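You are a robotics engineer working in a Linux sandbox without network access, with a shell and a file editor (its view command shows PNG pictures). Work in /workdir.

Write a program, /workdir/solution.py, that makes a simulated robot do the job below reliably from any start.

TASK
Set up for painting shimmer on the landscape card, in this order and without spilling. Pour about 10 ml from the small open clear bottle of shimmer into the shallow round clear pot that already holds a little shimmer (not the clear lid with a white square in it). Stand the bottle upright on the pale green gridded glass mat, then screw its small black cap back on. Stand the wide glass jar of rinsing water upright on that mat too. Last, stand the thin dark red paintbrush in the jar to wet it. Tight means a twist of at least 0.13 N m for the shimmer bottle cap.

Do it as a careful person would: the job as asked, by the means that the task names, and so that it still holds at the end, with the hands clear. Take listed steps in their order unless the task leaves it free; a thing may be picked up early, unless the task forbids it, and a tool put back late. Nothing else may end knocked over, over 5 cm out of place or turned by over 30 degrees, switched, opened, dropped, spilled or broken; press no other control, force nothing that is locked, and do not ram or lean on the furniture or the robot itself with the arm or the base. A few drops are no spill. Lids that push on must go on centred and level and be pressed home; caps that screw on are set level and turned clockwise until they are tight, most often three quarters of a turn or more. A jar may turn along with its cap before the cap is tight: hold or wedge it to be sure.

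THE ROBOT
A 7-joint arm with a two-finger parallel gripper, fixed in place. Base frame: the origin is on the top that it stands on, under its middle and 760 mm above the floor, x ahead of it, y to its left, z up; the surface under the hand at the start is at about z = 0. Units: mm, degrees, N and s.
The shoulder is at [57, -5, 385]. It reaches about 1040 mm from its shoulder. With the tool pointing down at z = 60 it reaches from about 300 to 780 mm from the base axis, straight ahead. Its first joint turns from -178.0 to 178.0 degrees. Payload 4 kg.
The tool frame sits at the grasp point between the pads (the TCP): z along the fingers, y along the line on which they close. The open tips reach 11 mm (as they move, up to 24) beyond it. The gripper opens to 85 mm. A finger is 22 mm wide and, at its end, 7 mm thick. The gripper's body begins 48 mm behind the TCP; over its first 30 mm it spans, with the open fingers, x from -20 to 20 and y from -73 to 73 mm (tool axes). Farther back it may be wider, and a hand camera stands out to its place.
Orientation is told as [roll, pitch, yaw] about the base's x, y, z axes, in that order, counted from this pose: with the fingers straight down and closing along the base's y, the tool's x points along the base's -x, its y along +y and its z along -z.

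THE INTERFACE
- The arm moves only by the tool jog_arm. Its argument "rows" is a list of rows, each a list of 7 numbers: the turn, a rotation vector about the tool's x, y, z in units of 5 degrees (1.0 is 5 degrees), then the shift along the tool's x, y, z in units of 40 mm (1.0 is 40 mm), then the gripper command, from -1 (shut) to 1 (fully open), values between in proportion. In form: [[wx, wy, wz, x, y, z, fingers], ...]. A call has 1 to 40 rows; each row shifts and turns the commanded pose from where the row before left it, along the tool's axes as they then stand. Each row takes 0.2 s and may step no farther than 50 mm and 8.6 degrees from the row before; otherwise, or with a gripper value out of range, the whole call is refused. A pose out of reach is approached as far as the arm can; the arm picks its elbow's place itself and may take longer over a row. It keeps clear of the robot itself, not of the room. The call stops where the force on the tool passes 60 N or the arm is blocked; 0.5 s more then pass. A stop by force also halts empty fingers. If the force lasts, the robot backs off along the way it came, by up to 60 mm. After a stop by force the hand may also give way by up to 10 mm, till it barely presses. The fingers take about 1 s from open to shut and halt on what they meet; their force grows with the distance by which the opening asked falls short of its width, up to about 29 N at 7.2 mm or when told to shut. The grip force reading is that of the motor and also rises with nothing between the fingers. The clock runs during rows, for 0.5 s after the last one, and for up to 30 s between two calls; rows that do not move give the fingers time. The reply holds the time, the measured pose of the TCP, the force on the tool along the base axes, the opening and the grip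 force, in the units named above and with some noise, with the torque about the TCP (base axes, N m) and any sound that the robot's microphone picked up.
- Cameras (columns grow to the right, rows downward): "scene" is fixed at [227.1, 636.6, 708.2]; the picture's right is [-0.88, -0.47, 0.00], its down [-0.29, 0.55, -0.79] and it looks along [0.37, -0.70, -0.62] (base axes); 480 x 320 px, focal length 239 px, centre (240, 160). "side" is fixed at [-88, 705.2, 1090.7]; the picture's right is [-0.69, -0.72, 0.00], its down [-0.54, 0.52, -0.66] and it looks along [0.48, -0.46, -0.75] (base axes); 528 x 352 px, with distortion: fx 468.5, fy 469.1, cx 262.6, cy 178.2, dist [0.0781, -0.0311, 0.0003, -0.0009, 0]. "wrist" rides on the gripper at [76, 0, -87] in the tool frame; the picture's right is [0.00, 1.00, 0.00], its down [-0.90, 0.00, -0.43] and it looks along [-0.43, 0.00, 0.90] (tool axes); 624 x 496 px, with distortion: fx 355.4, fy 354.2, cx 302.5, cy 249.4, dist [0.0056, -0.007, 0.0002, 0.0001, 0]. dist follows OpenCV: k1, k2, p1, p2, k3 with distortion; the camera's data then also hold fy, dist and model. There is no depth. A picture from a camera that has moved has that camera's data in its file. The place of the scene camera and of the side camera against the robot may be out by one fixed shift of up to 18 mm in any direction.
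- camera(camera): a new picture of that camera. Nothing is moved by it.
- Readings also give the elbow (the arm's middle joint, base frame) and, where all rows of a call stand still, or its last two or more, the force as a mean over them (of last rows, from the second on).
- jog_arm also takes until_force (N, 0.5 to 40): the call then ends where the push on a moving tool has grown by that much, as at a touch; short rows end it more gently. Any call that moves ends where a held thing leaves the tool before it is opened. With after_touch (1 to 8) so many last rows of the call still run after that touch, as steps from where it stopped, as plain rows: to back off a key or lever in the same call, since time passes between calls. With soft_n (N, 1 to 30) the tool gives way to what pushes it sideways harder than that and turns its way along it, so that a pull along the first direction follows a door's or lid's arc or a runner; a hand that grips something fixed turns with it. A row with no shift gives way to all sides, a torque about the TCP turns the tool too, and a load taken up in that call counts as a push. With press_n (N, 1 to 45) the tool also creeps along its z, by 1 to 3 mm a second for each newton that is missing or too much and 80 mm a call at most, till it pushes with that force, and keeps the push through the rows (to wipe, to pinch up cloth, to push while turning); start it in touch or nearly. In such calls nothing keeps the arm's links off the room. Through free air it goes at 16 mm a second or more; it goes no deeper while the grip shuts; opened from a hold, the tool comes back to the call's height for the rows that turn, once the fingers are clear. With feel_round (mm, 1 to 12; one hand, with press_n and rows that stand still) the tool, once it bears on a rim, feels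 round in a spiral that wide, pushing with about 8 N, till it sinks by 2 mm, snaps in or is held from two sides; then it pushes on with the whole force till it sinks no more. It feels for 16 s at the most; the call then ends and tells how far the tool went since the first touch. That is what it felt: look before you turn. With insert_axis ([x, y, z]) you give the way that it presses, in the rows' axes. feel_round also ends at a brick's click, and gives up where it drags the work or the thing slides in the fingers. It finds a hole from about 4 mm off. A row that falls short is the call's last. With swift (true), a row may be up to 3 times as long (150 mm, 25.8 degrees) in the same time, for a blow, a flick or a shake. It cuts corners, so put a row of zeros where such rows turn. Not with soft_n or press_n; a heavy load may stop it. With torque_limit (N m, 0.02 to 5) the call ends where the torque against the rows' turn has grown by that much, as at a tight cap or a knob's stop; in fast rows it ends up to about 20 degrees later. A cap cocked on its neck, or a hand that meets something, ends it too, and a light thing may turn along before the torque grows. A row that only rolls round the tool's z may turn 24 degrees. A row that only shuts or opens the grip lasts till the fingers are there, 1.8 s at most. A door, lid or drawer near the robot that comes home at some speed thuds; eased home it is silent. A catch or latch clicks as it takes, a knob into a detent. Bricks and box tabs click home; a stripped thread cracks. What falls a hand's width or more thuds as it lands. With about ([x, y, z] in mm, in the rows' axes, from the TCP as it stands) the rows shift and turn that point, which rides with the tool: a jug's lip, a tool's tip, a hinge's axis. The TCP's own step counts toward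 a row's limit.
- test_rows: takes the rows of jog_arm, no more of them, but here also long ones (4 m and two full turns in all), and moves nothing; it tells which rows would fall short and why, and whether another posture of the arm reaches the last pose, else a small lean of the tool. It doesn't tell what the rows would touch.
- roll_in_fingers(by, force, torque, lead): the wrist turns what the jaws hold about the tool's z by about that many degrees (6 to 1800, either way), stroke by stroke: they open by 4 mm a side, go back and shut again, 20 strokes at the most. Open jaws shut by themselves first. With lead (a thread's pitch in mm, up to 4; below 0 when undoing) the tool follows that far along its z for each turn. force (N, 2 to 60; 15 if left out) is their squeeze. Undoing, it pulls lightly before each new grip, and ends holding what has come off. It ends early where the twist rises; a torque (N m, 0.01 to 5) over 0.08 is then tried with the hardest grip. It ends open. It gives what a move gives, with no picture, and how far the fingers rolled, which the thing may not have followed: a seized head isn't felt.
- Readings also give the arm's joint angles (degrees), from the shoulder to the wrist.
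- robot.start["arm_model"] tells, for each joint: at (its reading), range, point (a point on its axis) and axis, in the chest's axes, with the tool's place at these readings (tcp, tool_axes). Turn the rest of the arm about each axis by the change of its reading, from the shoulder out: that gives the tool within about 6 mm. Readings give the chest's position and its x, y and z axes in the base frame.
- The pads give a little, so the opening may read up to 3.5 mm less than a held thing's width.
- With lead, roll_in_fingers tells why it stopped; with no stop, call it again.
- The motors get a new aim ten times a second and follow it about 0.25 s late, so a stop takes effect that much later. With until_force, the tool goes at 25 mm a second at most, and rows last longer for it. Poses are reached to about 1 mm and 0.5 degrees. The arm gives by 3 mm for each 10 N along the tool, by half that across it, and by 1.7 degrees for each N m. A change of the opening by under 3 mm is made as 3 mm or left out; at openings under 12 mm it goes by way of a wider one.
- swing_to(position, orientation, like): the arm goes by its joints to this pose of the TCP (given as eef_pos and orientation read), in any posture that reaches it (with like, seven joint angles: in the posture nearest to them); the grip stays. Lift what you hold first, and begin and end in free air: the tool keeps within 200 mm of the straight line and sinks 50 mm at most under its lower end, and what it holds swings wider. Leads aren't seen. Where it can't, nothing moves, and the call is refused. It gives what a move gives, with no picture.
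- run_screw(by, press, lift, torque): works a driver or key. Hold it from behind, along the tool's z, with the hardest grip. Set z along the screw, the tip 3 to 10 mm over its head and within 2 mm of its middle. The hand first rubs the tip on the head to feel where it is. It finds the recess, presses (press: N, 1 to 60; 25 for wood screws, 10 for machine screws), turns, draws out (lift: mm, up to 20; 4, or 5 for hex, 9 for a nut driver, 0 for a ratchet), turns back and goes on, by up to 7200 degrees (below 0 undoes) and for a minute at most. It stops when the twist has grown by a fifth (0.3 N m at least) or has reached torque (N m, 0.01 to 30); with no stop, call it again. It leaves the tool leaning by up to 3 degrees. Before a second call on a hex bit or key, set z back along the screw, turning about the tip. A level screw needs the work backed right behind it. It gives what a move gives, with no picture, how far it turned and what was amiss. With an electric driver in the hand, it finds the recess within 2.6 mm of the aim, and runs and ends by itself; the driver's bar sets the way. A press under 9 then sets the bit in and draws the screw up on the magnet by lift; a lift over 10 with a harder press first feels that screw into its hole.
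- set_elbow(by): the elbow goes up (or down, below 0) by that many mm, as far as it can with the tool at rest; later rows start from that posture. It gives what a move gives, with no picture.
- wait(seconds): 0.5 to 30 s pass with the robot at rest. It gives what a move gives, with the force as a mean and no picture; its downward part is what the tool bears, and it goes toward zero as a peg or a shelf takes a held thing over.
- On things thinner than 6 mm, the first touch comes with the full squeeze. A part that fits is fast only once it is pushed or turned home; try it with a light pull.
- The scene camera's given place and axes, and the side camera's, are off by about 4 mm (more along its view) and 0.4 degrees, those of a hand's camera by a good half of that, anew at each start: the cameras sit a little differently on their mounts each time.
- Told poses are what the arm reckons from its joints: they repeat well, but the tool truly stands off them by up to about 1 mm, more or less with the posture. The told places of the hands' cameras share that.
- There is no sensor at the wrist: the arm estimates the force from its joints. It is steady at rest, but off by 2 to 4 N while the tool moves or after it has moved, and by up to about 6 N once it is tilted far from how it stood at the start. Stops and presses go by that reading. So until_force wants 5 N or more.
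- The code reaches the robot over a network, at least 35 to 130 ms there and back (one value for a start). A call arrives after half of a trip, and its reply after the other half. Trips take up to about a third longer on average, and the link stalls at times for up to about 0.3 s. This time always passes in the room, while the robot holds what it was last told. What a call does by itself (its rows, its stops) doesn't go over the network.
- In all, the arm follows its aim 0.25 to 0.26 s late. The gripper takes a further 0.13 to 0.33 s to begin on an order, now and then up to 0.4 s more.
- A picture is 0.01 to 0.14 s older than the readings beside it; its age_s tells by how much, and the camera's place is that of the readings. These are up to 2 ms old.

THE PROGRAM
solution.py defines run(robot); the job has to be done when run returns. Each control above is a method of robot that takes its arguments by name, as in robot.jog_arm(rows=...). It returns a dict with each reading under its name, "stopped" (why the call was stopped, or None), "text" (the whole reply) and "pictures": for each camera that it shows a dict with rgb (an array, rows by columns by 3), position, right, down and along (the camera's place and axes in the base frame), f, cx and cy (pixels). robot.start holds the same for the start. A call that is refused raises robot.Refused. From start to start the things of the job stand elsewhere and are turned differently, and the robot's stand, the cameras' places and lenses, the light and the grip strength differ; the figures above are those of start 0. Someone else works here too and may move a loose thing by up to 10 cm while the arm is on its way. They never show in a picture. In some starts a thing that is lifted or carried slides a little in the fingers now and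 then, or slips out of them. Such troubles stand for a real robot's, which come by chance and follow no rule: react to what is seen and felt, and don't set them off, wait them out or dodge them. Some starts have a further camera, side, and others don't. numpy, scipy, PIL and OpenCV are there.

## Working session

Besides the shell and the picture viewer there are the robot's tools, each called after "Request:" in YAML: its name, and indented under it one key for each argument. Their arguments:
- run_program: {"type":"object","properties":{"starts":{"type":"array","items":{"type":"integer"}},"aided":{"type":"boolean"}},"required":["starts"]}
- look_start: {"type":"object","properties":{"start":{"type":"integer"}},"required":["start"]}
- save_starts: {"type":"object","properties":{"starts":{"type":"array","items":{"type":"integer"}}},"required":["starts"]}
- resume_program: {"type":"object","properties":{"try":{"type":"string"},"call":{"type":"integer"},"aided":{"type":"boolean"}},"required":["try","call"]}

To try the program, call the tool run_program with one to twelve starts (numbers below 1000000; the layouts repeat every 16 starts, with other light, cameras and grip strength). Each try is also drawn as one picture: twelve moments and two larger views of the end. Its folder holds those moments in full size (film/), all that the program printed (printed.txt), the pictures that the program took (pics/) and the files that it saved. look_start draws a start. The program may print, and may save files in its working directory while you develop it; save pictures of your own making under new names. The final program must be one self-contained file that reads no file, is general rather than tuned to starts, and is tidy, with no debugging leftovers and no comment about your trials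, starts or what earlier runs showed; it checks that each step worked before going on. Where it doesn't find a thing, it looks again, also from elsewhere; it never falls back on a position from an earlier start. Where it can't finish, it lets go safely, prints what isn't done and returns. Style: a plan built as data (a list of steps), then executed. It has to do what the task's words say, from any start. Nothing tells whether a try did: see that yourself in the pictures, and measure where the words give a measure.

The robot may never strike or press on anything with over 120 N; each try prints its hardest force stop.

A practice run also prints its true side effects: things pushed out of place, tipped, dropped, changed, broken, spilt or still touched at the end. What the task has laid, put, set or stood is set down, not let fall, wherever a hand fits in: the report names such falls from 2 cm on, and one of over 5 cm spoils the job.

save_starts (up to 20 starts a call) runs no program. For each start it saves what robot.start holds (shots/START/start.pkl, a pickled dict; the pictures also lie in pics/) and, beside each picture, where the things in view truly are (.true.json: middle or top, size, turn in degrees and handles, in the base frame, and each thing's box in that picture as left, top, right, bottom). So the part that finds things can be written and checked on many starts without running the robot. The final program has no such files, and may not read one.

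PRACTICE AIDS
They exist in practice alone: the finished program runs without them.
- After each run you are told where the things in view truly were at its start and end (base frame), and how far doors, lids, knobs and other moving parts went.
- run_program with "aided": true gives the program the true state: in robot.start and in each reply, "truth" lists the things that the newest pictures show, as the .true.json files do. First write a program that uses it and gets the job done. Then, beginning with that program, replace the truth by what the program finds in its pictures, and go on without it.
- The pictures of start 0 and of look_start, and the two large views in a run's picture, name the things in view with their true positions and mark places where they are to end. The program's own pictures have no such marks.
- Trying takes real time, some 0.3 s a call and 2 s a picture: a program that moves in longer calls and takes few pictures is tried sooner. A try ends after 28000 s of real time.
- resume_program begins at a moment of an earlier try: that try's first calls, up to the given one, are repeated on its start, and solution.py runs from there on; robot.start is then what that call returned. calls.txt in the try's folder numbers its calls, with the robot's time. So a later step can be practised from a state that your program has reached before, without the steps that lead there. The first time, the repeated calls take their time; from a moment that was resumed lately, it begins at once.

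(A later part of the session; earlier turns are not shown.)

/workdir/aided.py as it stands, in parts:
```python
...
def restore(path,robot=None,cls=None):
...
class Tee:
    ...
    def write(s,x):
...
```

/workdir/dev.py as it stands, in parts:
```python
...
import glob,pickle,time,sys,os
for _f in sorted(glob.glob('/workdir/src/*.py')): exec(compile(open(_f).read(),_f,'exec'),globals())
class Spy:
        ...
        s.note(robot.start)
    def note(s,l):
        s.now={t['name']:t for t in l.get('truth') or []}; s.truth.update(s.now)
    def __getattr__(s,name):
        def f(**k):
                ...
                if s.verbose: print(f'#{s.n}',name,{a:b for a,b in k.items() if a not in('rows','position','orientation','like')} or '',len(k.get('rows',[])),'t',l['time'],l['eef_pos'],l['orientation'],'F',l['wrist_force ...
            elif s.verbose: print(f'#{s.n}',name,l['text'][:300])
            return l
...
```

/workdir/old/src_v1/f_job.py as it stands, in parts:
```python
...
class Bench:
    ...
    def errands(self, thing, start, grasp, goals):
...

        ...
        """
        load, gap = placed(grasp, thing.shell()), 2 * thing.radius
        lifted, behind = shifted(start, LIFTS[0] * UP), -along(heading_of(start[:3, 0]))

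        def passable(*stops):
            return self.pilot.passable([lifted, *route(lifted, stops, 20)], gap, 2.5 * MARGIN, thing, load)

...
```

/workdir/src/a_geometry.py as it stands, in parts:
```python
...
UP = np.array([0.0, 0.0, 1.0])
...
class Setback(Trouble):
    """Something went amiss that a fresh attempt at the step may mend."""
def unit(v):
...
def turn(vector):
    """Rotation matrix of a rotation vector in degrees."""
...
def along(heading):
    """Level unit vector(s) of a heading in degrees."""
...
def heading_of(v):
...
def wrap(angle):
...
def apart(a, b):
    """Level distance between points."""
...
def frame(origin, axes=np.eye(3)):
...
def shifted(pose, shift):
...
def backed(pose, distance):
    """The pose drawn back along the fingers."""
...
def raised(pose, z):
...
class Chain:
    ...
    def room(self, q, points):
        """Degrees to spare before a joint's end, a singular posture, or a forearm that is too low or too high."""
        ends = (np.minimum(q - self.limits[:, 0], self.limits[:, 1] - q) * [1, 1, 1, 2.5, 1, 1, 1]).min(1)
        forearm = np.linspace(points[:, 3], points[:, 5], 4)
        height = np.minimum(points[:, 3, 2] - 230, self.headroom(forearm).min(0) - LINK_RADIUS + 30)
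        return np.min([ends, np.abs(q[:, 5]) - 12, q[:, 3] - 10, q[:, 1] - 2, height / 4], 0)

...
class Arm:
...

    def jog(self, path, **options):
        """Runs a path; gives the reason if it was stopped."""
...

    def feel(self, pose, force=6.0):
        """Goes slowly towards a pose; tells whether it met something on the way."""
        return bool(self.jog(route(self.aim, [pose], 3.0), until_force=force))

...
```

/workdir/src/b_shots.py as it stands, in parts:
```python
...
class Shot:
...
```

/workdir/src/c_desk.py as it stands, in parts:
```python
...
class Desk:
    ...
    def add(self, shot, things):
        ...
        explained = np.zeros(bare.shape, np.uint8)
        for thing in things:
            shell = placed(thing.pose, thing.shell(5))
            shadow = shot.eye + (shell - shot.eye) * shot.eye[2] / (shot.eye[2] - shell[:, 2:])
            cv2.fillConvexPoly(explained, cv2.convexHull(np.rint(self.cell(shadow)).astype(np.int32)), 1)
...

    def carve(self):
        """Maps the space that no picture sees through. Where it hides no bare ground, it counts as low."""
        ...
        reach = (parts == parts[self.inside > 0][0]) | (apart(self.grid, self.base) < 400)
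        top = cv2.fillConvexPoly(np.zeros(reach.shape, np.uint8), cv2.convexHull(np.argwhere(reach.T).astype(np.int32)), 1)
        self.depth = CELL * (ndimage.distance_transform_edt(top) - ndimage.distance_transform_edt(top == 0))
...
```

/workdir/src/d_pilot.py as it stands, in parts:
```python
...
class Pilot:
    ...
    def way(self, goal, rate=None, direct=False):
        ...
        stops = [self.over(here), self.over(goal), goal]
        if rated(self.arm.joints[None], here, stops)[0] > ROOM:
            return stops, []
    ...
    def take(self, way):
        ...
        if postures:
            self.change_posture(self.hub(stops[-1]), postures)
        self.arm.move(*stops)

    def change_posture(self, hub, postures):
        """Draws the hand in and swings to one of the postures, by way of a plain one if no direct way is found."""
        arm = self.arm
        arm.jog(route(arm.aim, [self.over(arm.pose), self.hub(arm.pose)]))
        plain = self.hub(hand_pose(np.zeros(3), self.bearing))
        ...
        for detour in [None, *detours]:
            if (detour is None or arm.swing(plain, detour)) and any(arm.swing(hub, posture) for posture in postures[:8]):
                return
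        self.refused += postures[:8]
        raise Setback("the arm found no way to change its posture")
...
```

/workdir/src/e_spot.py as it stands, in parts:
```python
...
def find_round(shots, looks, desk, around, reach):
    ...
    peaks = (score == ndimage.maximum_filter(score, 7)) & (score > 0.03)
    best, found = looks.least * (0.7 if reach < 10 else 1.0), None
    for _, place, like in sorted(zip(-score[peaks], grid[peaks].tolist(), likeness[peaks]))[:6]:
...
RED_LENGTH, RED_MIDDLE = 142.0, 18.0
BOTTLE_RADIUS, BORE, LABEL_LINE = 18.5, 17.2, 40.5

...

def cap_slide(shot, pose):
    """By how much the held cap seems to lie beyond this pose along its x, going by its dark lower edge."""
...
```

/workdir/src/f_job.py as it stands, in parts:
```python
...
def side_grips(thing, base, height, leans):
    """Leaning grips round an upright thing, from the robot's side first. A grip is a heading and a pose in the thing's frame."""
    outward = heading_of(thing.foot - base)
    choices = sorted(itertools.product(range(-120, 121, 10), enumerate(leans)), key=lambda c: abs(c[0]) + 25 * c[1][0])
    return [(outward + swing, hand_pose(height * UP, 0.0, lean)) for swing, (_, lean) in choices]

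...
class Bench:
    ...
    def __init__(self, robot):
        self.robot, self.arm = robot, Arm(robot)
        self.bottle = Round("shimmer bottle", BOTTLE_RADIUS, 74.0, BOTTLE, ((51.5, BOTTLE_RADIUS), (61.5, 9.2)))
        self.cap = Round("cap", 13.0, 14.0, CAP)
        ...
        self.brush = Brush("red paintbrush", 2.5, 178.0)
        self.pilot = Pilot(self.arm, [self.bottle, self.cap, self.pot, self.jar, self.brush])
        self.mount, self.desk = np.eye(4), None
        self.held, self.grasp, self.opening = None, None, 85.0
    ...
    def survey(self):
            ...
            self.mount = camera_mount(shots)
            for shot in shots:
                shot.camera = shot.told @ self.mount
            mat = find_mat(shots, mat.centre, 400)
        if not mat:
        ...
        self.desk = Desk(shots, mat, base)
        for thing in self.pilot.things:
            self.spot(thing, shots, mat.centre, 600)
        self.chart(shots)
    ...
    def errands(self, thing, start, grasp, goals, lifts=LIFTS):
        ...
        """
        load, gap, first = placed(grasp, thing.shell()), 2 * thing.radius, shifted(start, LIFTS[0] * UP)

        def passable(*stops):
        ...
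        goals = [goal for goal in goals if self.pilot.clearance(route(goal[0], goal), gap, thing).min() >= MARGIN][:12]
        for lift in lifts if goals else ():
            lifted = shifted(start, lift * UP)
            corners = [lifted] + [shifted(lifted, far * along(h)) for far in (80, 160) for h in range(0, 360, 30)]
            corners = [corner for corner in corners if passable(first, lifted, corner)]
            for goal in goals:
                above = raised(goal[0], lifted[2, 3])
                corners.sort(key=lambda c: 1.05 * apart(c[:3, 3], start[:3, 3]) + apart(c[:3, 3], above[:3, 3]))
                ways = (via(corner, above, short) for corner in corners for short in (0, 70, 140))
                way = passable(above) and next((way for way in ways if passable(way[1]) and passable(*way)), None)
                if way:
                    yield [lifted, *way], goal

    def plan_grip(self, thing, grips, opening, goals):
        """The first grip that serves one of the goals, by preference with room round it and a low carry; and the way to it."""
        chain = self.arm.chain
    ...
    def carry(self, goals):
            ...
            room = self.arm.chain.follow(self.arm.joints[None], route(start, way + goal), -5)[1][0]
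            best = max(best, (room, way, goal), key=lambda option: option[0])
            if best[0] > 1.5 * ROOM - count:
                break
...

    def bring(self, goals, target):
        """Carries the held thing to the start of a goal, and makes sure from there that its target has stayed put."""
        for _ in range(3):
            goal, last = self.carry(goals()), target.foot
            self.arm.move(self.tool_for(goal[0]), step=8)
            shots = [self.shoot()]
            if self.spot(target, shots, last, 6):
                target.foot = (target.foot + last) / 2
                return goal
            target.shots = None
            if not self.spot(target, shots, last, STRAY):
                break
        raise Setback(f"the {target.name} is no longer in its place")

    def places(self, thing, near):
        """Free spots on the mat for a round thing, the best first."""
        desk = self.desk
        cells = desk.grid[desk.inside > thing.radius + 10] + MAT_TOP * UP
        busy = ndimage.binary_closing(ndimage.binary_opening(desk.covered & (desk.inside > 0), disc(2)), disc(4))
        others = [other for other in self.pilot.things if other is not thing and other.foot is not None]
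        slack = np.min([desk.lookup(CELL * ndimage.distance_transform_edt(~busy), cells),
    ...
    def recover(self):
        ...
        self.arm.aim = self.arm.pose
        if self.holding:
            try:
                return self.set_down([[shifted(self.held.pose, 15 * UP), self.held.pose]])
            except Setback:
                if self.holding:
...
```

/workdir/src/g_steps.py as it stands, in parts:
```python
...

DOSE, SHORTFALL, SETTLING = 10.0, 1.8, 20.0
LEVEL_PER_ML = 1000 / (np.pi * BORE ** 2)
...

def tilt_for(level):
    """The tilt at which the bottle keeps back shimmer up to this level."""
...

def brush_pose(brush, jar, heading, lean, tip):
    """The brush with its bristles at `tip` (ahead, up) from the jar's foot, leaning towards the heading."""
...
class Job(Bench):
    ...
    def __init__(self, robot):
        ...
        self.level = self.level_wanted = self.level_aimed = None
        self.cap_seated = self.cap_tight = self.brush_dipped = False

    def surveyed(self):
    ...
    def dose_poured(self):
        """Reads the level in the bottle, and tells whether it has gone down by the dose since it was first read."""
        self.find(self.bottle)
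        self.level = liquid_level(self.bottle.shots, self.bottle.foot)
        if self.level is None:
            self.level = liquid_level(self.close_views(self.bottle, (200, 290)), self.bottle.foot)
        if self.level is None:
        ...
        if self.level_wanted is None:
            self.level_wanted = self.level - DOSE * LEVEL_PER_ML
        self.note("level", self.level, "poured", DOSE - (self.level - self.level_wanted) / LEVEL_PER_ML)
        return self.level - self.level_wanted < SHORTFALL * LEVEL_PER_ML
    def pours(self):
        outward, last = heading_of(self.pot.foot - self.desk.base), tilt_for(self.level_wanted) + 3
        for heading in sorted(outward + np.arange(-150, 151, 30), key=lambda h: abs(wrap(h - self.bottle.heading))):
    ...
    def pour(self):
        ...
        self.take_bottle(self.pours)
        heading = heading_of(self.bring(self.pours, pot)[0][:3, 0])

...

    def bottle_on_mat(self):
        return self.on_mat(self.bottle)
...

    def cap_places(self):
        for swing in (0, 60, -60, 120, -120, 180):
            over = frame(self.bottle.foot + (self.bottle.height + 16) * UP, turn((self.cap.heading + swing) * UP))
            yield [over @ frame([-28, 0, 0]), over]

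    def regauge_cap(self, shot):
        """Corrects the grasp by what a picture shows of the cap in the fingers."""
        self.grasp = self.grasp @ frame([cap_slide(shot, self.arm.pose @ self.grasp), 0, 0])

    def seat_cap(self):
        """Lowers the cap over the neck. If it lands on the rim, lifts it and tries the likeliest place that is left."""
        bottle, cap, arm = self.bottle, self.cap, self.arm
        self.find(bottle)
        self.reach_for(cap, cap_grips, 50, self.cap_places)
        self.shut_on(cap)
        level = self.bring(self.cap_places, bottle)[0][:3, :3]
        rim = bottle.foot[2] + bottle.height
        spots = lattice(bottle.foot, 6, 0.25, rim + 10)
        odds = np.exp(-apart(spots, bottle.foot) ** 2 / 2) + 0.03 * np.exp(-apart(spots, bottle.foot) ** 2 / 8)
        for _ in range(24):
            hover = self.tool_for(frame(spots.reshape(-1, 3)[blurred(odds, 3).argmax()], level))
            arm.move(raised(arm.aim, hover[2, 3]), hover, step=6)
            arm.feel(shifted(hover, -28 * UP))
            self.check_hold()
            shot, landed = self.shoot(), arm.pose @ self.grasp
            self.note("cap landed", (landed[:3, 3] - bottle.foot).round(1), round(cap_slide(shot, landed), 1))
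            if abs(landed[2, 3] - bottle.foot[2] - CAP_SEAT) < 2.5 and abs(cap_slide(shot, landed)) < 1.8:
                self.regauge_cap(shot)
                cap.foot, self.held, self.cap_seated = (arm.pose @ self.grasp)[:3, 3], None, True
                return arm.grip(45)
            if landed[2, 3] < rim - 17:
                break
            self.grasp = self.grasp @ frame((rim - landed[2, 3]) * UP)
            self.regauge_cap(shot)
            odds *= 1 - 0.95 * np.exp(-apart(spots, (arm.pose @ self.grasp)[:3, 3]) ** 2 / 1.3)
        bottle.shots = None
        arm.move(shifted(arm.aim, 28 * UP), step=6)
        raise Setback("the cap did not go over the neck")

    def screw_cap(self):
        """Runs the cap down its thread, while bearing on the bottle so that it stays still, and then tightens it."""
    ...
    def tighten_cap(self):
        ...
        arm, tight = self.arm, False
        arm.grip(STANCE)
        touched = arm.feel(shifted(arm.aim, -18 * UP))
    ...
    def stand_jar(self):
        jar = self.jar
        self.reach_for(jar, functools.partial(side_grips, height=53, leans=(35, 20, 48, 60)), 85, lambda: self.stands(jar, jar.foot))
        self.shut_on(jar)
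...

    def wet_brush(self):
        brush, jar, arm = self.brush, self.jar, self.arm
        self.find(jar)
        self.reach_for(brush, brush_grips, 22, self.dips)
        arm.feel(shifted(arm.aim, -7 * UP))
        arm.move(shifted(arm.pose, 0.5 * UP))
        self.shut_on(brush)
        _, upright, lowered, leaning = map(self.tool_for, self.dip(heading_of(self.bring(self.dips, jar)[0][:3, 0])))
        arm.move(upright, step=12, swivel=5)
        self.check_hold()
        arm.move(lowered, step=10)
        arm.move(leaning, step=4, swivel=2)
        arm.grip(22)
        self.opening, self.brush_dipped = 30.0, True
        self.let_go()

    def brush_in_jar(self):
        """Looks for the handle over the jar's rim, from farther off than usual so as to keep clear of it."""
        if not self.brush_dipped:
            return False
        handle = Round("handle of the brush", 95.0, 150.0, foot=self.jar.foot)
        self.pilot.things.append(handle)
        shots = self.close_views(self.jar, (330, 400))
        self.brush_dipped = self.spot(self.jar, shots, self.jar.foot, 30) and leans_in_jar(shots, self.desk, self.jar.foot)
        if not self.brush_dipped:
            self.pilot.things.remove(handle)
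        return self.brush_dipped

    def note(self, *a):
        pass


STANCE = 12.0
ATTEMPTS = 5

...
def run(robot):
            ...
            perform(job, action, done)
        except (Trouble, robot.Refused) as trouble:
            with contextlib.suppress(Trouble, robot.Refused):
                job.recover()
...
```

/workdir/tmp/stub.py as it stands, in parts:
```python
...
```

```bash
cd /workdir; cp -r src old/src_025; python - <<'E'
import re
def sub(f,a,b,n=1):
    s=open(f).read(); assert s.count(a)==n,(f,a,s.count(a)); open(f,'w').write(s.replace(a,b))
A='src/a_geometry.py'
sub(A,'''        """Degrees to spare before a joint's end, a singular posture, or a forearm that is too low or too high."""
        ends = (np.minimum(q - self.limits[:, 0], self.limits[:, 1] - q) * [1, 1, 1, 2.5, 1, 1, 1]).min(1)
''','''        """Degrees to spare before a joint's end, the robot's mast, a singular posture, or a forearm too low or high."""
        ends = (np.minimum(q - self.limits[:, 0], self.limits[:, 1] - q) * [1, 1, 1, 2.5, 1, 1, 1]).min(1)
        mast = np.minimum(MAST_BEARING - heading_of((points[:, 5] - self.foot).T), q[:, 1] - np.interp(q[:, 0], [60, 88], [2, 11]))
''')
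sub(A,"np.min([ends, np.abs(q[:, 5]) - 12, q[:, 3] - 10, q[:, 1] - 2, height / 4], 0)","np.min([ends, mast, np.abs(q[:, 5]) - 12, q[:, 3] - 10, height / 4], 0)")
sub(A,'''    def jog(self, path, **options):''','''    def manages(self, stops):
        """Whether the robot itself reckons that it gets through these poses."""
        return "fall short" not in self.robot.test_rows(rows=self.rows(route(self.aim, stops, 200, 45)))["text"]

    def jog(self, path, **options):''')
D='src/d_pilot.py'
sub(D,"if rated(self.arm.joints[None], here, stops)[0] > ROOM:","if rated(self.arm.joints[None], here, stops)[0] > ROOM and self.arm.manages(stops):")
sub(D,"self.change_posture(self.hub(stops[-1]), postures)","self.change_posture(stops, postures)")
sub(D,'''    def change_posture(self, hub, postures):
        """Draws the hand in and swings to one of the postures, by way of a plain one if no direct way is found."""
        arm = self.arm
''','''    def change_posture(self, stops, postures):
        """Draws the hand in and swings to a posture that suits the stops, by way of a plain one if need be."""
        arm, hub = self.arm, self.hub(stops[-1])
''')
sub(D,'''            if (detour is None or arm.swing(plain, detour)) and any(arm.swing(hub, posture) for posture in postures[:8]):
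                return
''','''            if detour is None or arm.swing(plain, detour):
                if any(arm.swing(hub, posture) and arm.manages(stops) for posture in postures[:8]):
                    return
''')
C='src/c_desk.py'
sub(C,"    def carve(self):","    def carve(self, things):")
sub(C,'''        top = cv2.fillConvexPoly''','''        for thing in things:
            reach |= thing.distance(self.grid) < 10
        top = cv2.fillConvexPoly''')
F='src/f_job.py'
sub(F,'''        for shot in shots:
            self.desk.add(shot, [thing for thing in self.pilot.things if thing.foot is not None])
        self.desk.carve()''','''        things = [thing for thing in self.pilot.things if thing.foot is not None]
        for shot in shots:
            self.desk.add(shot, things)
        self.desk.carve(things)''')
sub(F,'''    """Leaning grips round an upright thing, from the robot's side first. A grip is a heading and a pose in the thing's frame."""
''','''    """Leaning grips round an upright thing, from the robot's side first; a lean below 0 has the camera underneath.

    A grip is a heading and a pose in the thing's frame.
    """
''')
sub(F,"hand_pose(height * UP, 0.0, lean)) for swing","hand_pose(height * UP, 180.0 * (lean < 0), lean)) for swing")
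E
cat > t_plan.py <<'E'
from aided import *
np.set_printoptions(precision=0,suppress=True,linewidth=200)
Arm.manages=lambda s,x:True
def fix(J):
    for t,lk in zip(J.pilot.things,(BOTTLE,CAP,POT,JAR,None)): t.looks=lk
    J.pilot.refused=[]; J.arm.chain.limits[0,1]=112; J.level_wanted=J.level_aimed=24.; J.chart([]); return J
def state(k,st):
    for r in ('025','021'):
        f=f'runs/{r}_start{k}/state_{st}.pkl'
        if os.path.exists(f): return fix(restore(f))
JL=eval(os.environ.get('JL','(35,20,-20,48,-35,60)'))
if __name__=='__main__':
 for k in map(int,sys.argv[2].split(',')):
  out=[]
  for st,name,grips,op,goals in (('survey','bottle',functools.partial(side_grips,height=32,leans=(55,45,63)),65,lambda:J.pours()),('stand_bottle','cap',cap_grips,50,lambda:J.cap_places()),('stand_bottle','jar',functools.partial(side_grips,height=53,leans=JL),85,lambda:J.stands(J.jar,J.jar.foot)),('stand_jar','brush',brush_grips,22,lambda:J.dips())):
    if name not in sys.argv[1]: continue
    J=(name=='jar' and (state(k,'failed') if k in(0,3) else state(k,'screw_cap'))) or state(k,st) or (name=='jar' and state(k,'survey'))
    if not J: continue
    t=getattr(J,name); t0=time.time()
    try:
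        g,w=Job.plan_grip(J,t,grips(t,J.desk.base),op,goals); hand=t.pose@g; dt=time.time()-t0
        way,goal=next(J.errands(t,hand,np.linalg.inv(g),goals()))
        out.append(f"{name} {dt:.0f}s lean {np.degrees(np.arccos(-g[2,2]))*np.sign(g[0,0]):.0f} swing {wrap(t.heading-heading_of(t.foot-J.desk.base)):.0f} clear {J.pilot.clearance(route(backed(hand,85),[hand],12),op,t).min():.0f} lift {way[0][2,3]-hand[2,3]:.0f} corner {apart(way[1][:3,3],hand[:3,3]):.0f} short {apart(way[3][:3,3],way[4][:3,3]):.0f} sw{len(w[1])}")
    except Trouble as e: out.append(f'{name} {time.time()-t0:.0f}s FAIL')
  print(k,' | '.join(out),flush=True)
E
export OMP_NUM_THREADS=1; (python t_plan.py jar 0,1,2,3,4,5,6,7 > tmp/p1.txt 2>&1 & python t_plan.py jar 8,9,10,11,12,13,14,15 > tmp/p2.txt 2>&1; wait); cat tmp/p1.txt tmp/p2.txt
```

```text
0 jar 35s FAIL
1 jar 1s lean 35 swing -10 clear 16 lift 20 corner 80 short 0 sw8
2 jar 68s lean 35 swing 20 clear 6 lift 36 corner 160 short 0 sw18
3 jar 2s lean -35 swing 40 clear 14 lift 20 corner 160 short 0 sw0
4 jar 108s lean 35 swing 0 clear 6 lift 36 corner 0 short 0 sw12
5 jar 39s lean 48 swing 10 clear 10 lift 36 corner 160 short 70 sw10
6 jar 1s lean -20 swing 40 clear 14 lift 20 corner 160 short 140 sw10
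7 jar 10s lean 35 swing 40 clear 7 lift 20 corner 160 short 70 sw12
8 jar 106s lean 35 swing 0 clear 15 lift 36 corner 0 short 0 sw10
9 jar 69s lean 35 swing 0 clear 12 lift 36 corner 0 short 0 sw12
10 jar 1s lean 35 swing 0 clear 18 lift 20 corner 0 short 0 sw10
11 jar 1s lean 35 swing 0 clear 27 lift 20 corner 160 short 0 sw10
12 jar 1s lean 35 swing 10 clear 15 lift 20 corner 80 short 0 sw12
13 jar 31s lean 35 swing 30 clear 7 lift 36 corner 0 short 0 sw17
14 jar 1s lean 35 swing -20 clear 12 lift 20 corner 0 short 0 sw8
15 jar 1s lean 35 swing 30 clear 16 lift 20 corner 0 short 0 sw24
```

```bash
cd /workdir; cat > t_jarfail.py <<'E'
from t_plan import *
for k in (0,):
    J=state(k,'failed'); jar=J.jar; chain=J.arm.chain
    print('depth',J.desk.lookup(J.desk.depth,jar.foot))
    G=side_grips(jar,J.desk.base,53,JL)
    for h,g in G:
        jar.heading=h; hand=jar.pose@g
        ap=route(backed(hand,STANDOFF),[hand],12)
        c=J.pilot.clearance(ap,85,jar).min()
        if c<0: continue
        t0=time.time(); load=placed(np.linalg.inv(g),jar.shell())
        goals=[[p@g for p in goal] for goal in J.stands(jar,jar.foot)]
        ok=[J.pilot.clearance(route(x[0],x),70,jar).min()>=4 for x in goals]
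        E=list(itertools.islice(J.errands(jar,hand,np.linalg.inv(g),J.stands(jar,jar.foot),LIFTS),12))
        P=chain.postures(backed(hand,STANDOFF))
        paths=[np.concatenate([ap[3::3],route(hand,way+goal)]) for way,goal in E]
        rooms=np.max([chain.follow(P,p,-90)[1] for p in paths],0) if paths else None
        print(k,round(h),round(np.degrees(np.arccos(-g[2,2]))*np.sign(g[0,0])),'clear',round(c),'goals',sum(ok),'errands',len(E),'room',None if rooms is None else np.sort(rooms)[::-1][:4], 'load', J.pilot.clearance([shifted(hand,z*UP) for z in (0,20,36,55)],70,jar,load), J.pilot.clearance([shifted(hand,20*UP+d*along(225)) for d in range(20,260,20)],70,jar,load))
E
python t_jarfail.py | cut -c1-220
```

```text
depth 45.254833995939045
0 38 48 clear 7 goals 20 errands 0 room None load [  4.  -1.  -5. -10.] [19. 21. 24. 25. 27. 29. 20.  7.  2.  2.  6.  3.]
0 48 48 clear 8 goals 20 errands 0 room None load [  4.  -1.  -5. -10.] [19. 21. 24. 24. 26. 34. 20.  7.  2.  2.  6.  2.]
0 58 48 clear 4 goals 20 errands 0 room None load [  2.  -1.  -5. -10.] [19. 21. 24. 24. 29. 33. 20.  7. -2. -2.  7.  2.]
0 38 -35 clear 9 goals 21 errands 0 room None load [  4.  -1.  -5. -10.] [19. 21. 24. 25. 27. 32. 18.  7.  2.  2.  7.  3.]
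0 48 -35 clear 12 goals 21 errands 0 room None load [  4.  -1.  -5. -10.] [19. 21. 24. 24. 26. 33. 18.  5.  2.  2.  8.  2.]
0 58 -35 clear 4 goals 20 errands 0 room None load [  2.  -1.  -5. -10.] [19. 21. 24. 24. 29. 33. 20.  7. -2. -2.  7.  2.]
0 38 60 clear 9 goals 20 errands 0 room None load [  4.  -1.  -5. -10.] [ 19.  21.  24.  25.  27.  21.  10.   5.  -3. -10. -14.  -1.]
0 28 60 clear 2 goals 19 errands 0 room None load [ -2.  -2.  -5. -10.] [ 14.  20.  24.  24.  29.  22.  18.   5.  -3. -10. -15.  -4.]
0 48 60 clear 12 goals 20 errands 0 room None load [  4.  -1.  -5. -10.] [19. 21. 24. 24. 26. 22. 12.  4.  2.  2.  1.  1.]
0 58 60 clear 4 goals 19 errands 0 room None load [  2.  -1.  -5. -10.] [19. 21. 24. 24. 24. 25. 16.  7. -2. -2.  5. -2.]
```

```bash
cd /workdir; cat > edit.py <<'E'
def sub(f,a,b,n=1):
    f={'a':'src/a_geometry.py','b':'src/b_shots.py','c':'src/c_desk.py','d':'src/d_pilot.py','e':'src/e_spot.py','f':'src/f_job.py','g':'src/g_steps.py'}.get(f,f)
    s=open(f).read(); assert s.count(a)==n,(f,a,s.count(a)); open(f,'w').write(s.replace(a,b))
def cut(f,a,b,new):
    "replaces from a up to (not including) b"
    f={'a':'src/a_geometry.py','b':'src/b_shots.py','c':'src/c_desk.py','d':'src/d_pilot.py','e':'src/e_spot.py','f':'src/f_job.py','g':'src/g_steps.py'}.get(f,f)
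    s=open(f).read(); assert s.count(a)==1,(f,a,s.count(a)); i=s.index(a); j=s.index(b,i+1) if b else len(s); open(f,'w').write(s[:i]+new+s[j:])
E
python - <<'E'
from edit import *
cut('f','        for lift in lifts if goals else ():','    def plan_grip','''        for lift in lifts if goals else ():
            lifted = shifted(start, lift * UP)
            corners = [lifted] + [shifted(lifted, far * along(h)) for far in (80, 160) for h in range(0, 360, 30)]
            knee = lifted if passable(first, lifted) else first
            corners = [corner for corner in corners if passable(first, knee, corner)]
            for goal in goals:
                above = raised(goal[0], lifted[2, 3])
                corners.sort(key=lambda c: 1.05 * apart(c[:3, 3], start[:3, 3]) + apart(c[:3, 3], above[:3, 3]))
                ways = (via(corner, above, short) for corner in corners for short in (0, 70, 140))
                way = passable(above) and next((way for way in ways if passable(way[1]) and passable(*way)), None)
                if way:
                    yield [knee, *way], goal

''')
E
export OMP_NUM_THREADS=1; (python t_plan.py jar 0,2,4 > tmp/p1.txt 2>&1 & python t_plan.py jar 3,5,8 > tmp/p2.txt 2>&1; wait); cat tmp/p1.txt tmp/p2.txt
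```

```text
0 jar 14s lean 48 swing 0 clear 7 lift 20 corner 160 short 0 sw0
2 jar 66s lean 35 swing 20 clear 6 lift 36 corner 160 short 0 sw18
4 jar 100s lean 35 swing 0 clear 6 lift 36 corner 0 short 0 sw12
3 jar 2s lean -35 swing 40 clear 14 lift 20 corner 160 short 0 sw0
5 jar 36s lean -20 swing 10 clear 10 lift 20 corner 160 short 0 sw15
8 jar 104s lean 35 swing 0 clear 15 lift 36 corner 0 short 0 sw10
```

```bash
cd /workdir; cat t_ver.py | head -30; sed -n 1,30p t_lev.py
```

```text
from t_lev import *
from aided import restore
import aided
rng=np.random.default_rng(0)
for k in (0,1,2,3,4,5,6,7,10,11,12,14):
    S=load(f'runs/025_start{k}'); J=restore(f'runs/025_start{k}/state_survey.pkl'); out=[]
    for s in S:
        for tag,name,lk in (('pour:bring','clear shimmer pot',POT),('seat_cap:bring','shimmer bottle',BOTTLE),('wet_brush:bring','rinsing jar',JAR)):
            if s.tag==tag and sum(o.startswith(tag[:4]) for o in out)<2:
                f=foot(s,name); DEBUG.clear(); find_round([s],lk,J.desk,f,6); m=max(DEBUG,key=lambda d:d[0]) if DEBUG else (0,0)
                fm=[fit_edges([s],lk.edges,frame(f+d*along(a)),np.eye(3)[:2],3)[1] for d,a in ((15,0),(15,120),(15,240),(40,60),(40,180),(40,300),(90,0),(90,90),(90,180),(90,270))]
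                out.append(f'{tag[:4]} m{m[0]:.2f} l{m[1]:.2f} e{fit_edges([s],lk.edges,frame(f),np.eye(3)[:2],3)[1]:.2f} false {max(fm):.2f}')
    print(k,' | '.join(out))
from dev import *
from mont import mont
def load(d):
    L=loadrun(d); S=[Shot(x['pic'],x['pose'],x['reading']['finger_gap']) for x in L]
    M=camera_mount([s for s,x in zip(S,L) if x['tag']=='s'] or S[:10])
    T={}
    for s,x in zip(S,L):
        s.camera=s.told@M; s.tag=x['tag']; s.n=x['n']; T={**T,**x['T']}; s.T=T; s.reading=x['reading']
    return S
def foot(s,n):
    t=s.T[n]; return np.array([*t['centre'][:2],t['foot_top_z'][0]],float)
def crop(s,c,half=45,px=450,rings=(),chan=None,gam=.8):
    w=unit(c-s.eye); rt=unit(np.cross(w,UP)); dn=np.cross(w,rt)
    a,b=np.meshgrid(np.linspace(-half,half,px),np.linspace(-half,half,px)); P=c+a[...,None]*rt+b[...,None]*dn
    pix=s.project(P).astype(np.float32)
    if chan is None: im=(255*(cv2.remap(s.rgb,pix,None,cv2.INTER_CUBIC)/255.)**gam).astype(np.uint8)[...,::-1].copy()
    else: im=cv2.applyColorMap(np.clip((cv2.remap(blurred(s.tones[...,1],.7),pix,None,cv2.INTER_CUBIC)+.08)/.3*255,0,255).astype(np.uint8),cv2.COLORMAP_TURBO)
    for f,r,z,col in rings:
        Q=f+z*UP+r*along(np.arange(0,360,12.)); d=Q-s.eye; Q=s.eye+d*(((c-s.eye)@w)/(d@w))[:,None]-c
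        for q in Q: cv2.circle(im,(int((q@rt/half+1)/2*(px-1)+.5),int((q@dn/half+1)/2*(px-1)+.5)),1,col,-1)
    cv2.putText(im,f'{s.n} {s.tag}',(4,14),0,.5,(0,255,255)); return im
if __name__=='__main__':
    S=load(sys.argv[1]); ims=[]; ns=[int(x) for x in sys.argv[2].split(',')]
    for ch in (None,1):
      for s in S:
        if s.n in ns:
            f=foot(s,'shimmer bottle'); ims.append(crop(s,f+37*UP,42,300 if len(ns)>4 else 440,[(f,18,0,(0,0,255)),(f,17,44 if f[2]<3 else 34,(255,0,0)),(f,9.2,74,(0,255,0))] if ch else [],ch))
    mont(ims,'tmp/m.png',len(ns))
```

```bash
cd /workdir; for n in bottle cap jar pot; do for r in 600 30 8; do echo -n "$n $r: "; grep -h "SPOT $n $r " runs/025_start*/log.txt | sed 's/.*SPOT [a-z]* [0-9]* //; s/ok \[//; s/\].*//; s/,.*//' | sort -n | head -12 | tr '\n' ' '; echo; done; done; grep -h "SPOT paintbrush" runs/025_start*/log.txt | grep -c MISS
```

```text
bottle 600: 0.91 0.96 1.01 1.02 1.02 1.03 1.07 1.08 1.08 1.09 1.09 1.12 
bottle 30: 0.74 0.74 0.75 0.76 0.78 0.79 0.82 0.82 0.83 0.83 0.83 0.83 
bottle 8: 0.82 0.87 0.97 0.97 0.97 1.04 1.05 1.09 1.09 1.1 1.1 1.11 
cap 600: 0.7 0.71 0.81 0.82 0.83 0.85 0.85 0.86 0.86 0.89 0.9 0.93 
cap 30: 0.97 0.98 0.98 0.99 0.99 0.99 1.0 1.0 1.01 1.01 1.01 1.02 
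cap 8: 0.91 0.91 0.92 0.92 0.95 0.95 0.97 0.97 0.98 0.99 1.0 1.01 
jar 600: 0.55 0.62 0.64 0.68 0.69 0.7 0.82 0.83 0.85 0.88 0.89 1.0 
jar 30: 0.47 0.48 0.55 0.55 0.55 0.57 0.62 0.62 0.68 0.7 0.72 0.73 
jar 8: 0.85 0.92 1.04 1.05 1.06 1.06 1.08 1.09 1.09 
pot 600: 0.62 0.67 0.76 0.77 0.77 0.8 0.88 0.89 0.9 0.9 0.91 0.93 
pot 30: 0.76 0.85 0.89 0.89 0.9 0.9 0.9 0.91 0.91 0.92 0.92 0.93 
pot 8: 
0
```

```bash
cd /workdir; cat > t_false.py <<'E'
from t_lev import *
from aided import restore
import collections
R=collections.defaultdict(list)
for k in map(int,sys.argv[1].split(',')):
    S=load(f'runs/025_start{k}'); J=restore(f'runs/025_start{k}/state_survey.pkl')
    for tag,name,lk in (('pour/pot','clear shimmer pot',POT),('pour/bottle','shimmer bottle',BOTTLE),('stand_jar/jar','rinsing jar',JAR),('seat_cap/cap','shimmer bottle cap',CAP)):
        V=[s for s in S if s.tag.startswith(tag)][:2 if lk in(BOTTLE,JAR) else 1]
        if not V: continue
        f=foot(V[0],name)
        for a in range(0,360,60):
            DEBUG.clear(); find_round(V,lk,J.desk,f+95*along(a),30)
            R[name].append(max([d[0]*d[1] for d in DEBUG],default=0))
for n,v in R.items(): print(n,len(v),np.sort(v)[::-1][:8].round(2))
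E
export OMP_NUM_THREADS=1; (python t_false.py 0,1,2,3,4,5 > tmp/p1.txt 2>&1 & python t_false.py 6,7,10,11,12,14 > tmp/p2.txt 2>&1; wait); cat tmp/p1.txt tmp/p2.txt
```

```text
clear shimmer pot 36 [0.2  0.19 0.14 0.12 0.1  0.09 0.09 0.08]
shimmer bottle 36 [0.44 0.36 0.32 0.13 0.13 0.1  0.1  0.09]
rinsing jar 30 [0.16 0.12 0.12 0.1  0.1  0.09 0.09 0.07]
shimmer bottle cap 30 [0 0 0 0 0 0 0 0]
clear shimmer pot 36 [0.28 0.18 0.15 0.15 0.11 0.09 0.07 0.06]
shimmer bottle 36 [0.49 0.42 0.4  0.37 0.28 0.16 0.08 0.06]
rinsing jar 36 [0.2  0.18 0.12 0.11 0.11 0.1  0.1  0.1 ]
shimmer bottle cap 36 [0.07 0.   0.   0.   0.   0.   0.   0.  ]
```

```bash
cd /workdir; python - <<'E'
from edit import *
sub('a','''    def feel(self, pose, force=6.0):
        """Goes slowly towards a pose; tells whether it met something on the way."""
        return bool(self.jog(route(self.aim, [pose], 3.0), until_force=force))''','''    def feel(self, pose, step=3.0):
        """Goes slowly towards a pose; tells whether it met something on the way."""
        return bool(self.jog(route(self.aim, [pose], step), until_force=6))''')
sub('e',"looks.least * (0.7 if reach < 10 else 1.0), None","looks.least * np.interp(reach, [8, 30, 130], [0.7, 0.85, 1.0]), None")
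sub('e','''def cap_slide(shot, pose):''','''def neck_moved(before, after, grasp):
    """Whether the mouth of the held bottle has shifted against the hand between two pictures."""
    slides = np.stack(np.meshgrid(np.arange(-12.0, 12.1, 0.5), 0.0, np.arange(-24.0, 12.1)), -1).reshape(-1, 3)
    mouth = np.arange(6.5, 12.0, 0.15)[:, None, None] * along(np.linspace(60, 300, 30)) + BOTTLE_HEIGHT * UP

    def edges(shot, slides):
        tones, _ = shot.sample(placed(shot.tool @ grasp, mouth.reshape(-1, 3) + slides[:, None]), blurred(shot.tones[..., 0], 0.8))
        steps = np.tanh(np.abs(np.gradient(tones.reshape(len(slides), *mouth.shape[:2]), axis=1)) / 0.03)
        return unit((steps - steps.mean(1, keepdims=True)).reshape(len(slides), -1) + 1e-9)

    likeness = edges(after, slides) @ edges(before, np.zeros((1, 3)))[0]
    slight = (np.abs(slides) <= [1.5, 0.0, 2.0]).all(1)
    DEBUG.append((slides[likeness.argmax()], likeness[slight].max(), likeness[~slight].max()))
    return likeness[~slight].max() > likeness[slight].max() + 0.01


def cap_slide(shot, pose):''')
sub('e',"BOTTLE_RADIUS, BORE, LABEL_LINE = 18.5, 17.2, 40.5","BOTTLE_RADIUS, BOTTLE_HEIGHT, BORE, LABEL_LINE = 18.5, 74.0, 17.2, 40.5")
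sub('f','Round("shimmer bottle", BOTTLE_RADIUS, 74.0,','Round("shimmer bottle", BOTTLE_RADIUS, BOTTLE_HEIGHT,')
sub('f','''        self.pilot = Pilot(self.arm, [self.bottle, self.cap, self.pot, self.jar, self.brush])
''','''        self.handle = Round("space that the brush's handle takes up over the jar", 95.0, 150.0)
        self.things = [self.bottle, self.cap, self.pot, self.jar, self.brush]
        self.pilot = Pilot(self.arm, [*self.things, self.handle])
''')
sub('f','''        for thing in self.pilot.things:
            self.spot(''','''        for thing in self.things:
            self.spot(''')
sub('f',"things = [thing for thing in self.pilot.things if thing.foot is not None]","things = [thing for thing in self.things if thing.foot is not None]")
sub('f',"others = [other for other in self.pilot.things if","others = [other for other in self.things if")
sub('f','''        load, gap, first = placed(grasp, thing.shell()), 2 * thing.radius, shifted(start, LIFTS[0] * UP)
''','''        load, gap = placed(grasp, thing.shell()), 2 * thing.radius
        lowest = min(placed(start, load), key=lambda point: point[2])
        grounded = shifted(start, (self.desk.mat.floor(lowest) - lowest[2]) * UP)
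        first = raised(start, grounded[2, 3] + LIFTS[0])
''')
sub('f',"lifted = shifted(start, lift * UP)","lifted = shifted(grounded, lift * UP)")
sub('f','''            best = max(best, (room, way, goal), key=lambda option: option[0])
''','''            if room > best[0] and self.arm.manages(way + goal):
                best = room, way, goal
''')
cut('f','    def bring(self','    def places(','''    def bring(self, goals, target):
        """Carries the held thing to the start of a goal, and makes sure from there that its target has stayed put."""
        for _ in range(3):
            goal, last = self.carry(goals()), target.foot
            self.arm.move(self.tool_for(goal[0]), step=8)
            shots = [self.shoot()]
            _, match = fit_edges(shots, target.looks.edges, frame(last), np.eye(3)[:2], 3)
            self.note("bring", target.name, match)
            moved = match < 0.85 and self.spot(target, shots, last, STRAY) and apart(target.foot, last) > 6
            if not moved and match > 0.9 * target.looks.least:
                target.foot = last
                return goal
            target.shots = None
            if not moved:
                break
        raise Setback(f"the {target.name} is no longer in its place")

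''')
sub('f','''        if self.holding:
            try:
''','''        if self.holding:
            self.arm.jog(route(self.arm.aim, [shifted(self.arm.aim, 6 * UP)], 3))
            try:
''')
# ---- steps
cut('g','DOSE, SHORTFALL','def tilt_for','''DOSE, SHORTFALL, SETTLING, REGRIPS = 10.0, 1.5, 10.0, 3
LEVEL_PER_ML = 1000 / (np.pi * BORE ** 2)
CAP_BORE, CAP_SEAT, THREAD_SINK, CAP_GRIP = 9.7, 66.0, 3.0, 25.5
HOOK_TILT, HOOK_DEPTH = 22.0, 2.3


''')
sub('g','''def brush_pose(''','''def hooked(rim, tilt, side, z):
    """The cap over the bottle's rim, tipped about one edge of its mouth; `side` and `z` shift that edge."""
    return rim @ frame([0, CAP_BORE + side, z], turn([-tilt, 0, 0])) @ frame([0, -CAP_BORE, 0])


def brush_pose(''')
sub('g','''        self.cap_seated = self.cap_tight = self.brush_dipped = False
''','''        self.poured = self.cap_seated = self.cap_tight = False
        self.regrips = 0
''')
sub('g','''        """Reads the level in the bottle, and tells whether it has gone down by the dose since it was first read."""
''','''        """Reads the level in the bottle, and tells whether it has gone down by the dose since it was first read.

        After a pour that fell short, the next one aims a little lower.
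        """
''')
sub('g','''            self.level_wanted = self.level - DOSE * LEVEL_PER_ML
''','''            self.level_wanted = self.level_aimed = self.level - DOSE * LEVEL_PER_ML
        if self.poured:
            self.level_aimed -= 0.6 * min(self.level - self.level_wanted, 2.5)
            self.poured = False
''')
sub('g',"tilt_for(self.level_wanted) + 3","tilt_for(self.level_aimed) + 3")
cut('g','''        heading = heading_of(self.bring(self.pours, pot)''','    def bottle_on_mat','''        gripped = self.shoot()
        heading = heading_of(self.bring(self.pours, pot)[0][:3, 0])

        def tilt_to(last, swivel):
            now = np.degrees(np.arccos(min(1.0, (arm.pose @ self.grasp)[2, 2])))
            tilts = np.linspace(now, last, int(abs(last - now) / swivel) + 2)[1:]
            arm.move(*(self.tool_for(pouring_pose(bottle, pot, heading, tilt)) for tilt in tilts))
            self.check_hold()

        def check_grip():
            if self.regrips < REGRIPS and neck_moved(gripped, self.shoot(), self.grasp):
                self.regrips += 1
                raise Setback("the bottle has slid in the fingers")
            self.note("neck", DEBUG[-1])

        check_grip()
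        try:
            tilt_to(50.0, 3.5)
            check_grip()
            tilt_to(tilt_for(self.level) - 6, 3.5)
            tilt_to(tilt_for(self.level_aimed), 0.6)
            self.note("tilt", tilt_for(self.level_aimed), np.degrees(np.arccos((arm.pose @ self.grasp)[2, 2])))
            arm.wait(SETTLING)
            self.poured = True
        finally:
            if self.holding:
                tilt_to(0.0, 3.5)
        self.check_hold()
        bottle.heading = heading
        self.set_down(self.stands(bottle, pot.foot))

''')
cut('g','    def cap_places','    def screw_cap','''    def cap_places(self):
        for swing in (0, 60, -60, 120, -120, 180):
            rim = frame(self.bottle.foot + self.bottle.height * UP, turn((self.cap.heading + swing) * UP))
            yield [rim @ frame([-28, 0, 16]), hooked(rim, 0, 0, 16), hooked(rim, HOOK_TILT, 0, 16)]

    def seat_cap(self):
        """Lowers the cap over the neck. If it lands on the rim, hooks one side of it over the neck and levels it there."""
        bottle, cap, arm = self.bottle, self.cap, self.arm
        self.find(bottle)
        self.reach_for(cap, cap_grips, 50, self.cap_places)
        self.shut_on(cap)
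        level = self.bring(self.cap_places, bottle)[0][:3, :3]
        bottle.shots = None

        def tool(ahead, *hook):
            return self.tool_for(hooked(frame(bottle.foot + bottle.height * UP, level) @ frame([ahead, 0, 0]), *hook))

        try:
            arm.move(tool(0, 0, 0, 14), step=6)
            arm.feel(tool(0, 0, 0, -22), 1.5)
            for ahead in (0, 2.2, -2.2, 0, 4, -4, None):
                if self.cap_went_over():
                    cap.foot, self.held, self.cap_seated = (arm.pose @ self.grasp)[:3, 3], None, True
                    return arm.grip(45)
                if ahead is None:
                    raise Setback("the cap did not go over the neck")
                arm.jog(route(arm.aim, [raised(arm.aim, tool(ahead, 0, 0, 7)[2, 3]), tool(ahead, HOOK_TILT, 3, 3)], 6, 4))
                hook = [tool(ahead, tilt, side, -HOOK_DEPTH) for tilt, side in ((HOOK_TILT, 3), (HOOK_TILT, -2), (0, -2))]
                arm.jog(route(arm.aim, hook, 1.5, 3))
                arm.feel(tool(ahead / 2, 0, 0, -22), 1.5)
        except Setback:
            arm.jog(route(arm.aim, [shifted(arm.aim, 24 * UP)], 6))
            raise

    def cap_went_over(self):
        """Whether the held cap rests over the neck rather than on the rim; corrects the grasp to suit.

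        The cap may have slid in the fingers, upwards most easily, so the height felt is weighed against its picture.
        """
        self.check_hold()
        shot, felt, guesses = self.shoot(), self.arm.pose @ self.grasp, []
        for height in (CAP_SEAT, self.bottle.height):
            rise = self.bottle.foot[2] + height - felt[2, 3]
            slide = cap_slide(shot, shifted(felt, rise * UP))
            guesses.append((np.hypot(slide / 1.5, max(rise / 5, -rise / 1.5)), height, slide, rise))
        self.note("cap", (felt[:3, 3] - self.bottle.foot).round(1), np.round(guesses, 1).tolist())
        _, height, slide, rise = min(guesses)
        self.grasp = self.grasp @ frame([slide, 0, rise])
        return height == CAP_SEAT

''')
sub('g',"arm.grip(STANCE)","arm.grip(12)")
sub('g',"STANCE = 12.0\nATTEMPTS = 5","ATTEMPTS = 7")
sub('g',"leans=(35, 20, 48, 60)), 85, lambda: self.stands(jar, jar.foot))","leans=(35, 20, -20, 48, -35, 60))\n        self.reach_for(jar, grips, 85, lambda: self.stands(jar, jar.foot))")
sub('g',"self.reach_for(jar, functools.partial(side_grips, height=53,","grips = functools.partial(side_grips, height=53,")
cut('g','    def wet_brush','    def note','''    def wet_brush(self):
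        brush, jar, arm = self.brush, self.jar, self.arm
        self.find(brush)
        self.handle.foot = None
        self.find(jar)
        self.reach_for(brush, brush_grips, 22, self.dips)
        arm.feel(shifted(arm.aim, -7 * UP))
        arm.move(shifted(arm.pose, 0.5 * UP))
        self.shut_on(brush)
        _, upright, lowered, leaning = map(self.tool_for, self.dip(heading_of(self.bring(self.dips, jar)[0][:3, 0])))
        arm.move(upright, step=12, swivel=5)
        self.check_hold()
        try:
            arm.move(lowered, step=10)
            arm.move(leaning, step=4, swivel=2)
        except Setback:
            arm.jog(route(arm.aim, [lowered, upright], 10, 4))
            raise
        arm.grip(22)
        self.opening, self.handle.foot = 30.0, jar.foot
        self.let_go()

    def brush_in_jar(self):
        """Looks for the handle over the jar's rim, from farther off than usual so as to keep clear of it."""
        if self.handle.foot is None:
            return False
        shots = self.close_views(self.jar, (330, 400))
        return self.spot(self.jar, shots, self.jar.foot, 30) and leans_in_jar(shots, self.desk, self.jar.foot)

''')
sub('g','except (Trouble, robot.Refused) as trouble:','except Exception as trouble:')
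sub('g','contextlib.suppress(Trouble, robot.Refused)','contextlib.suppress(Exception)')
sub('dev.py',"elif s.verbose: print(f'#{s.n}',name,l['text'][:300])","elif s.verbose and 'in reach' not in l['text'][:24]: print(f'#{s.n}',name,l['text'][:300])")
sub('t_plan.py',"J.chart([]); return J","J.things=J.pilot.things[:5]; J.chart([]); return J")
E
cat > build.py <<'E'
import glob,re
s='\n\n'.join(open(f).read().strip('\n')+'\n' for f in sorted(glob.glob('src/*.py')))
s=s.replace('''
    def note(self, *a):
        pass
''','')
s=''.join(l for l in s.splitlines(True) if 'DEBUG' not in l and 'self.note(' not in l)
s=re.sub(r'\n{4,}','\n\n\n',s)
open('tmp/final.py','w').write(s); compile(s,'final','exec'); print(len(s.splitlines()),'lines; longest',max(map(len,s.splitlines())))
E
python build.py; cp tmp/stub.py solution.py; python -m pyflakes tmp/final.py 2>&1 | head
```

```text
1668 lines; longest 141
python3.13: No module named pyflakes
```

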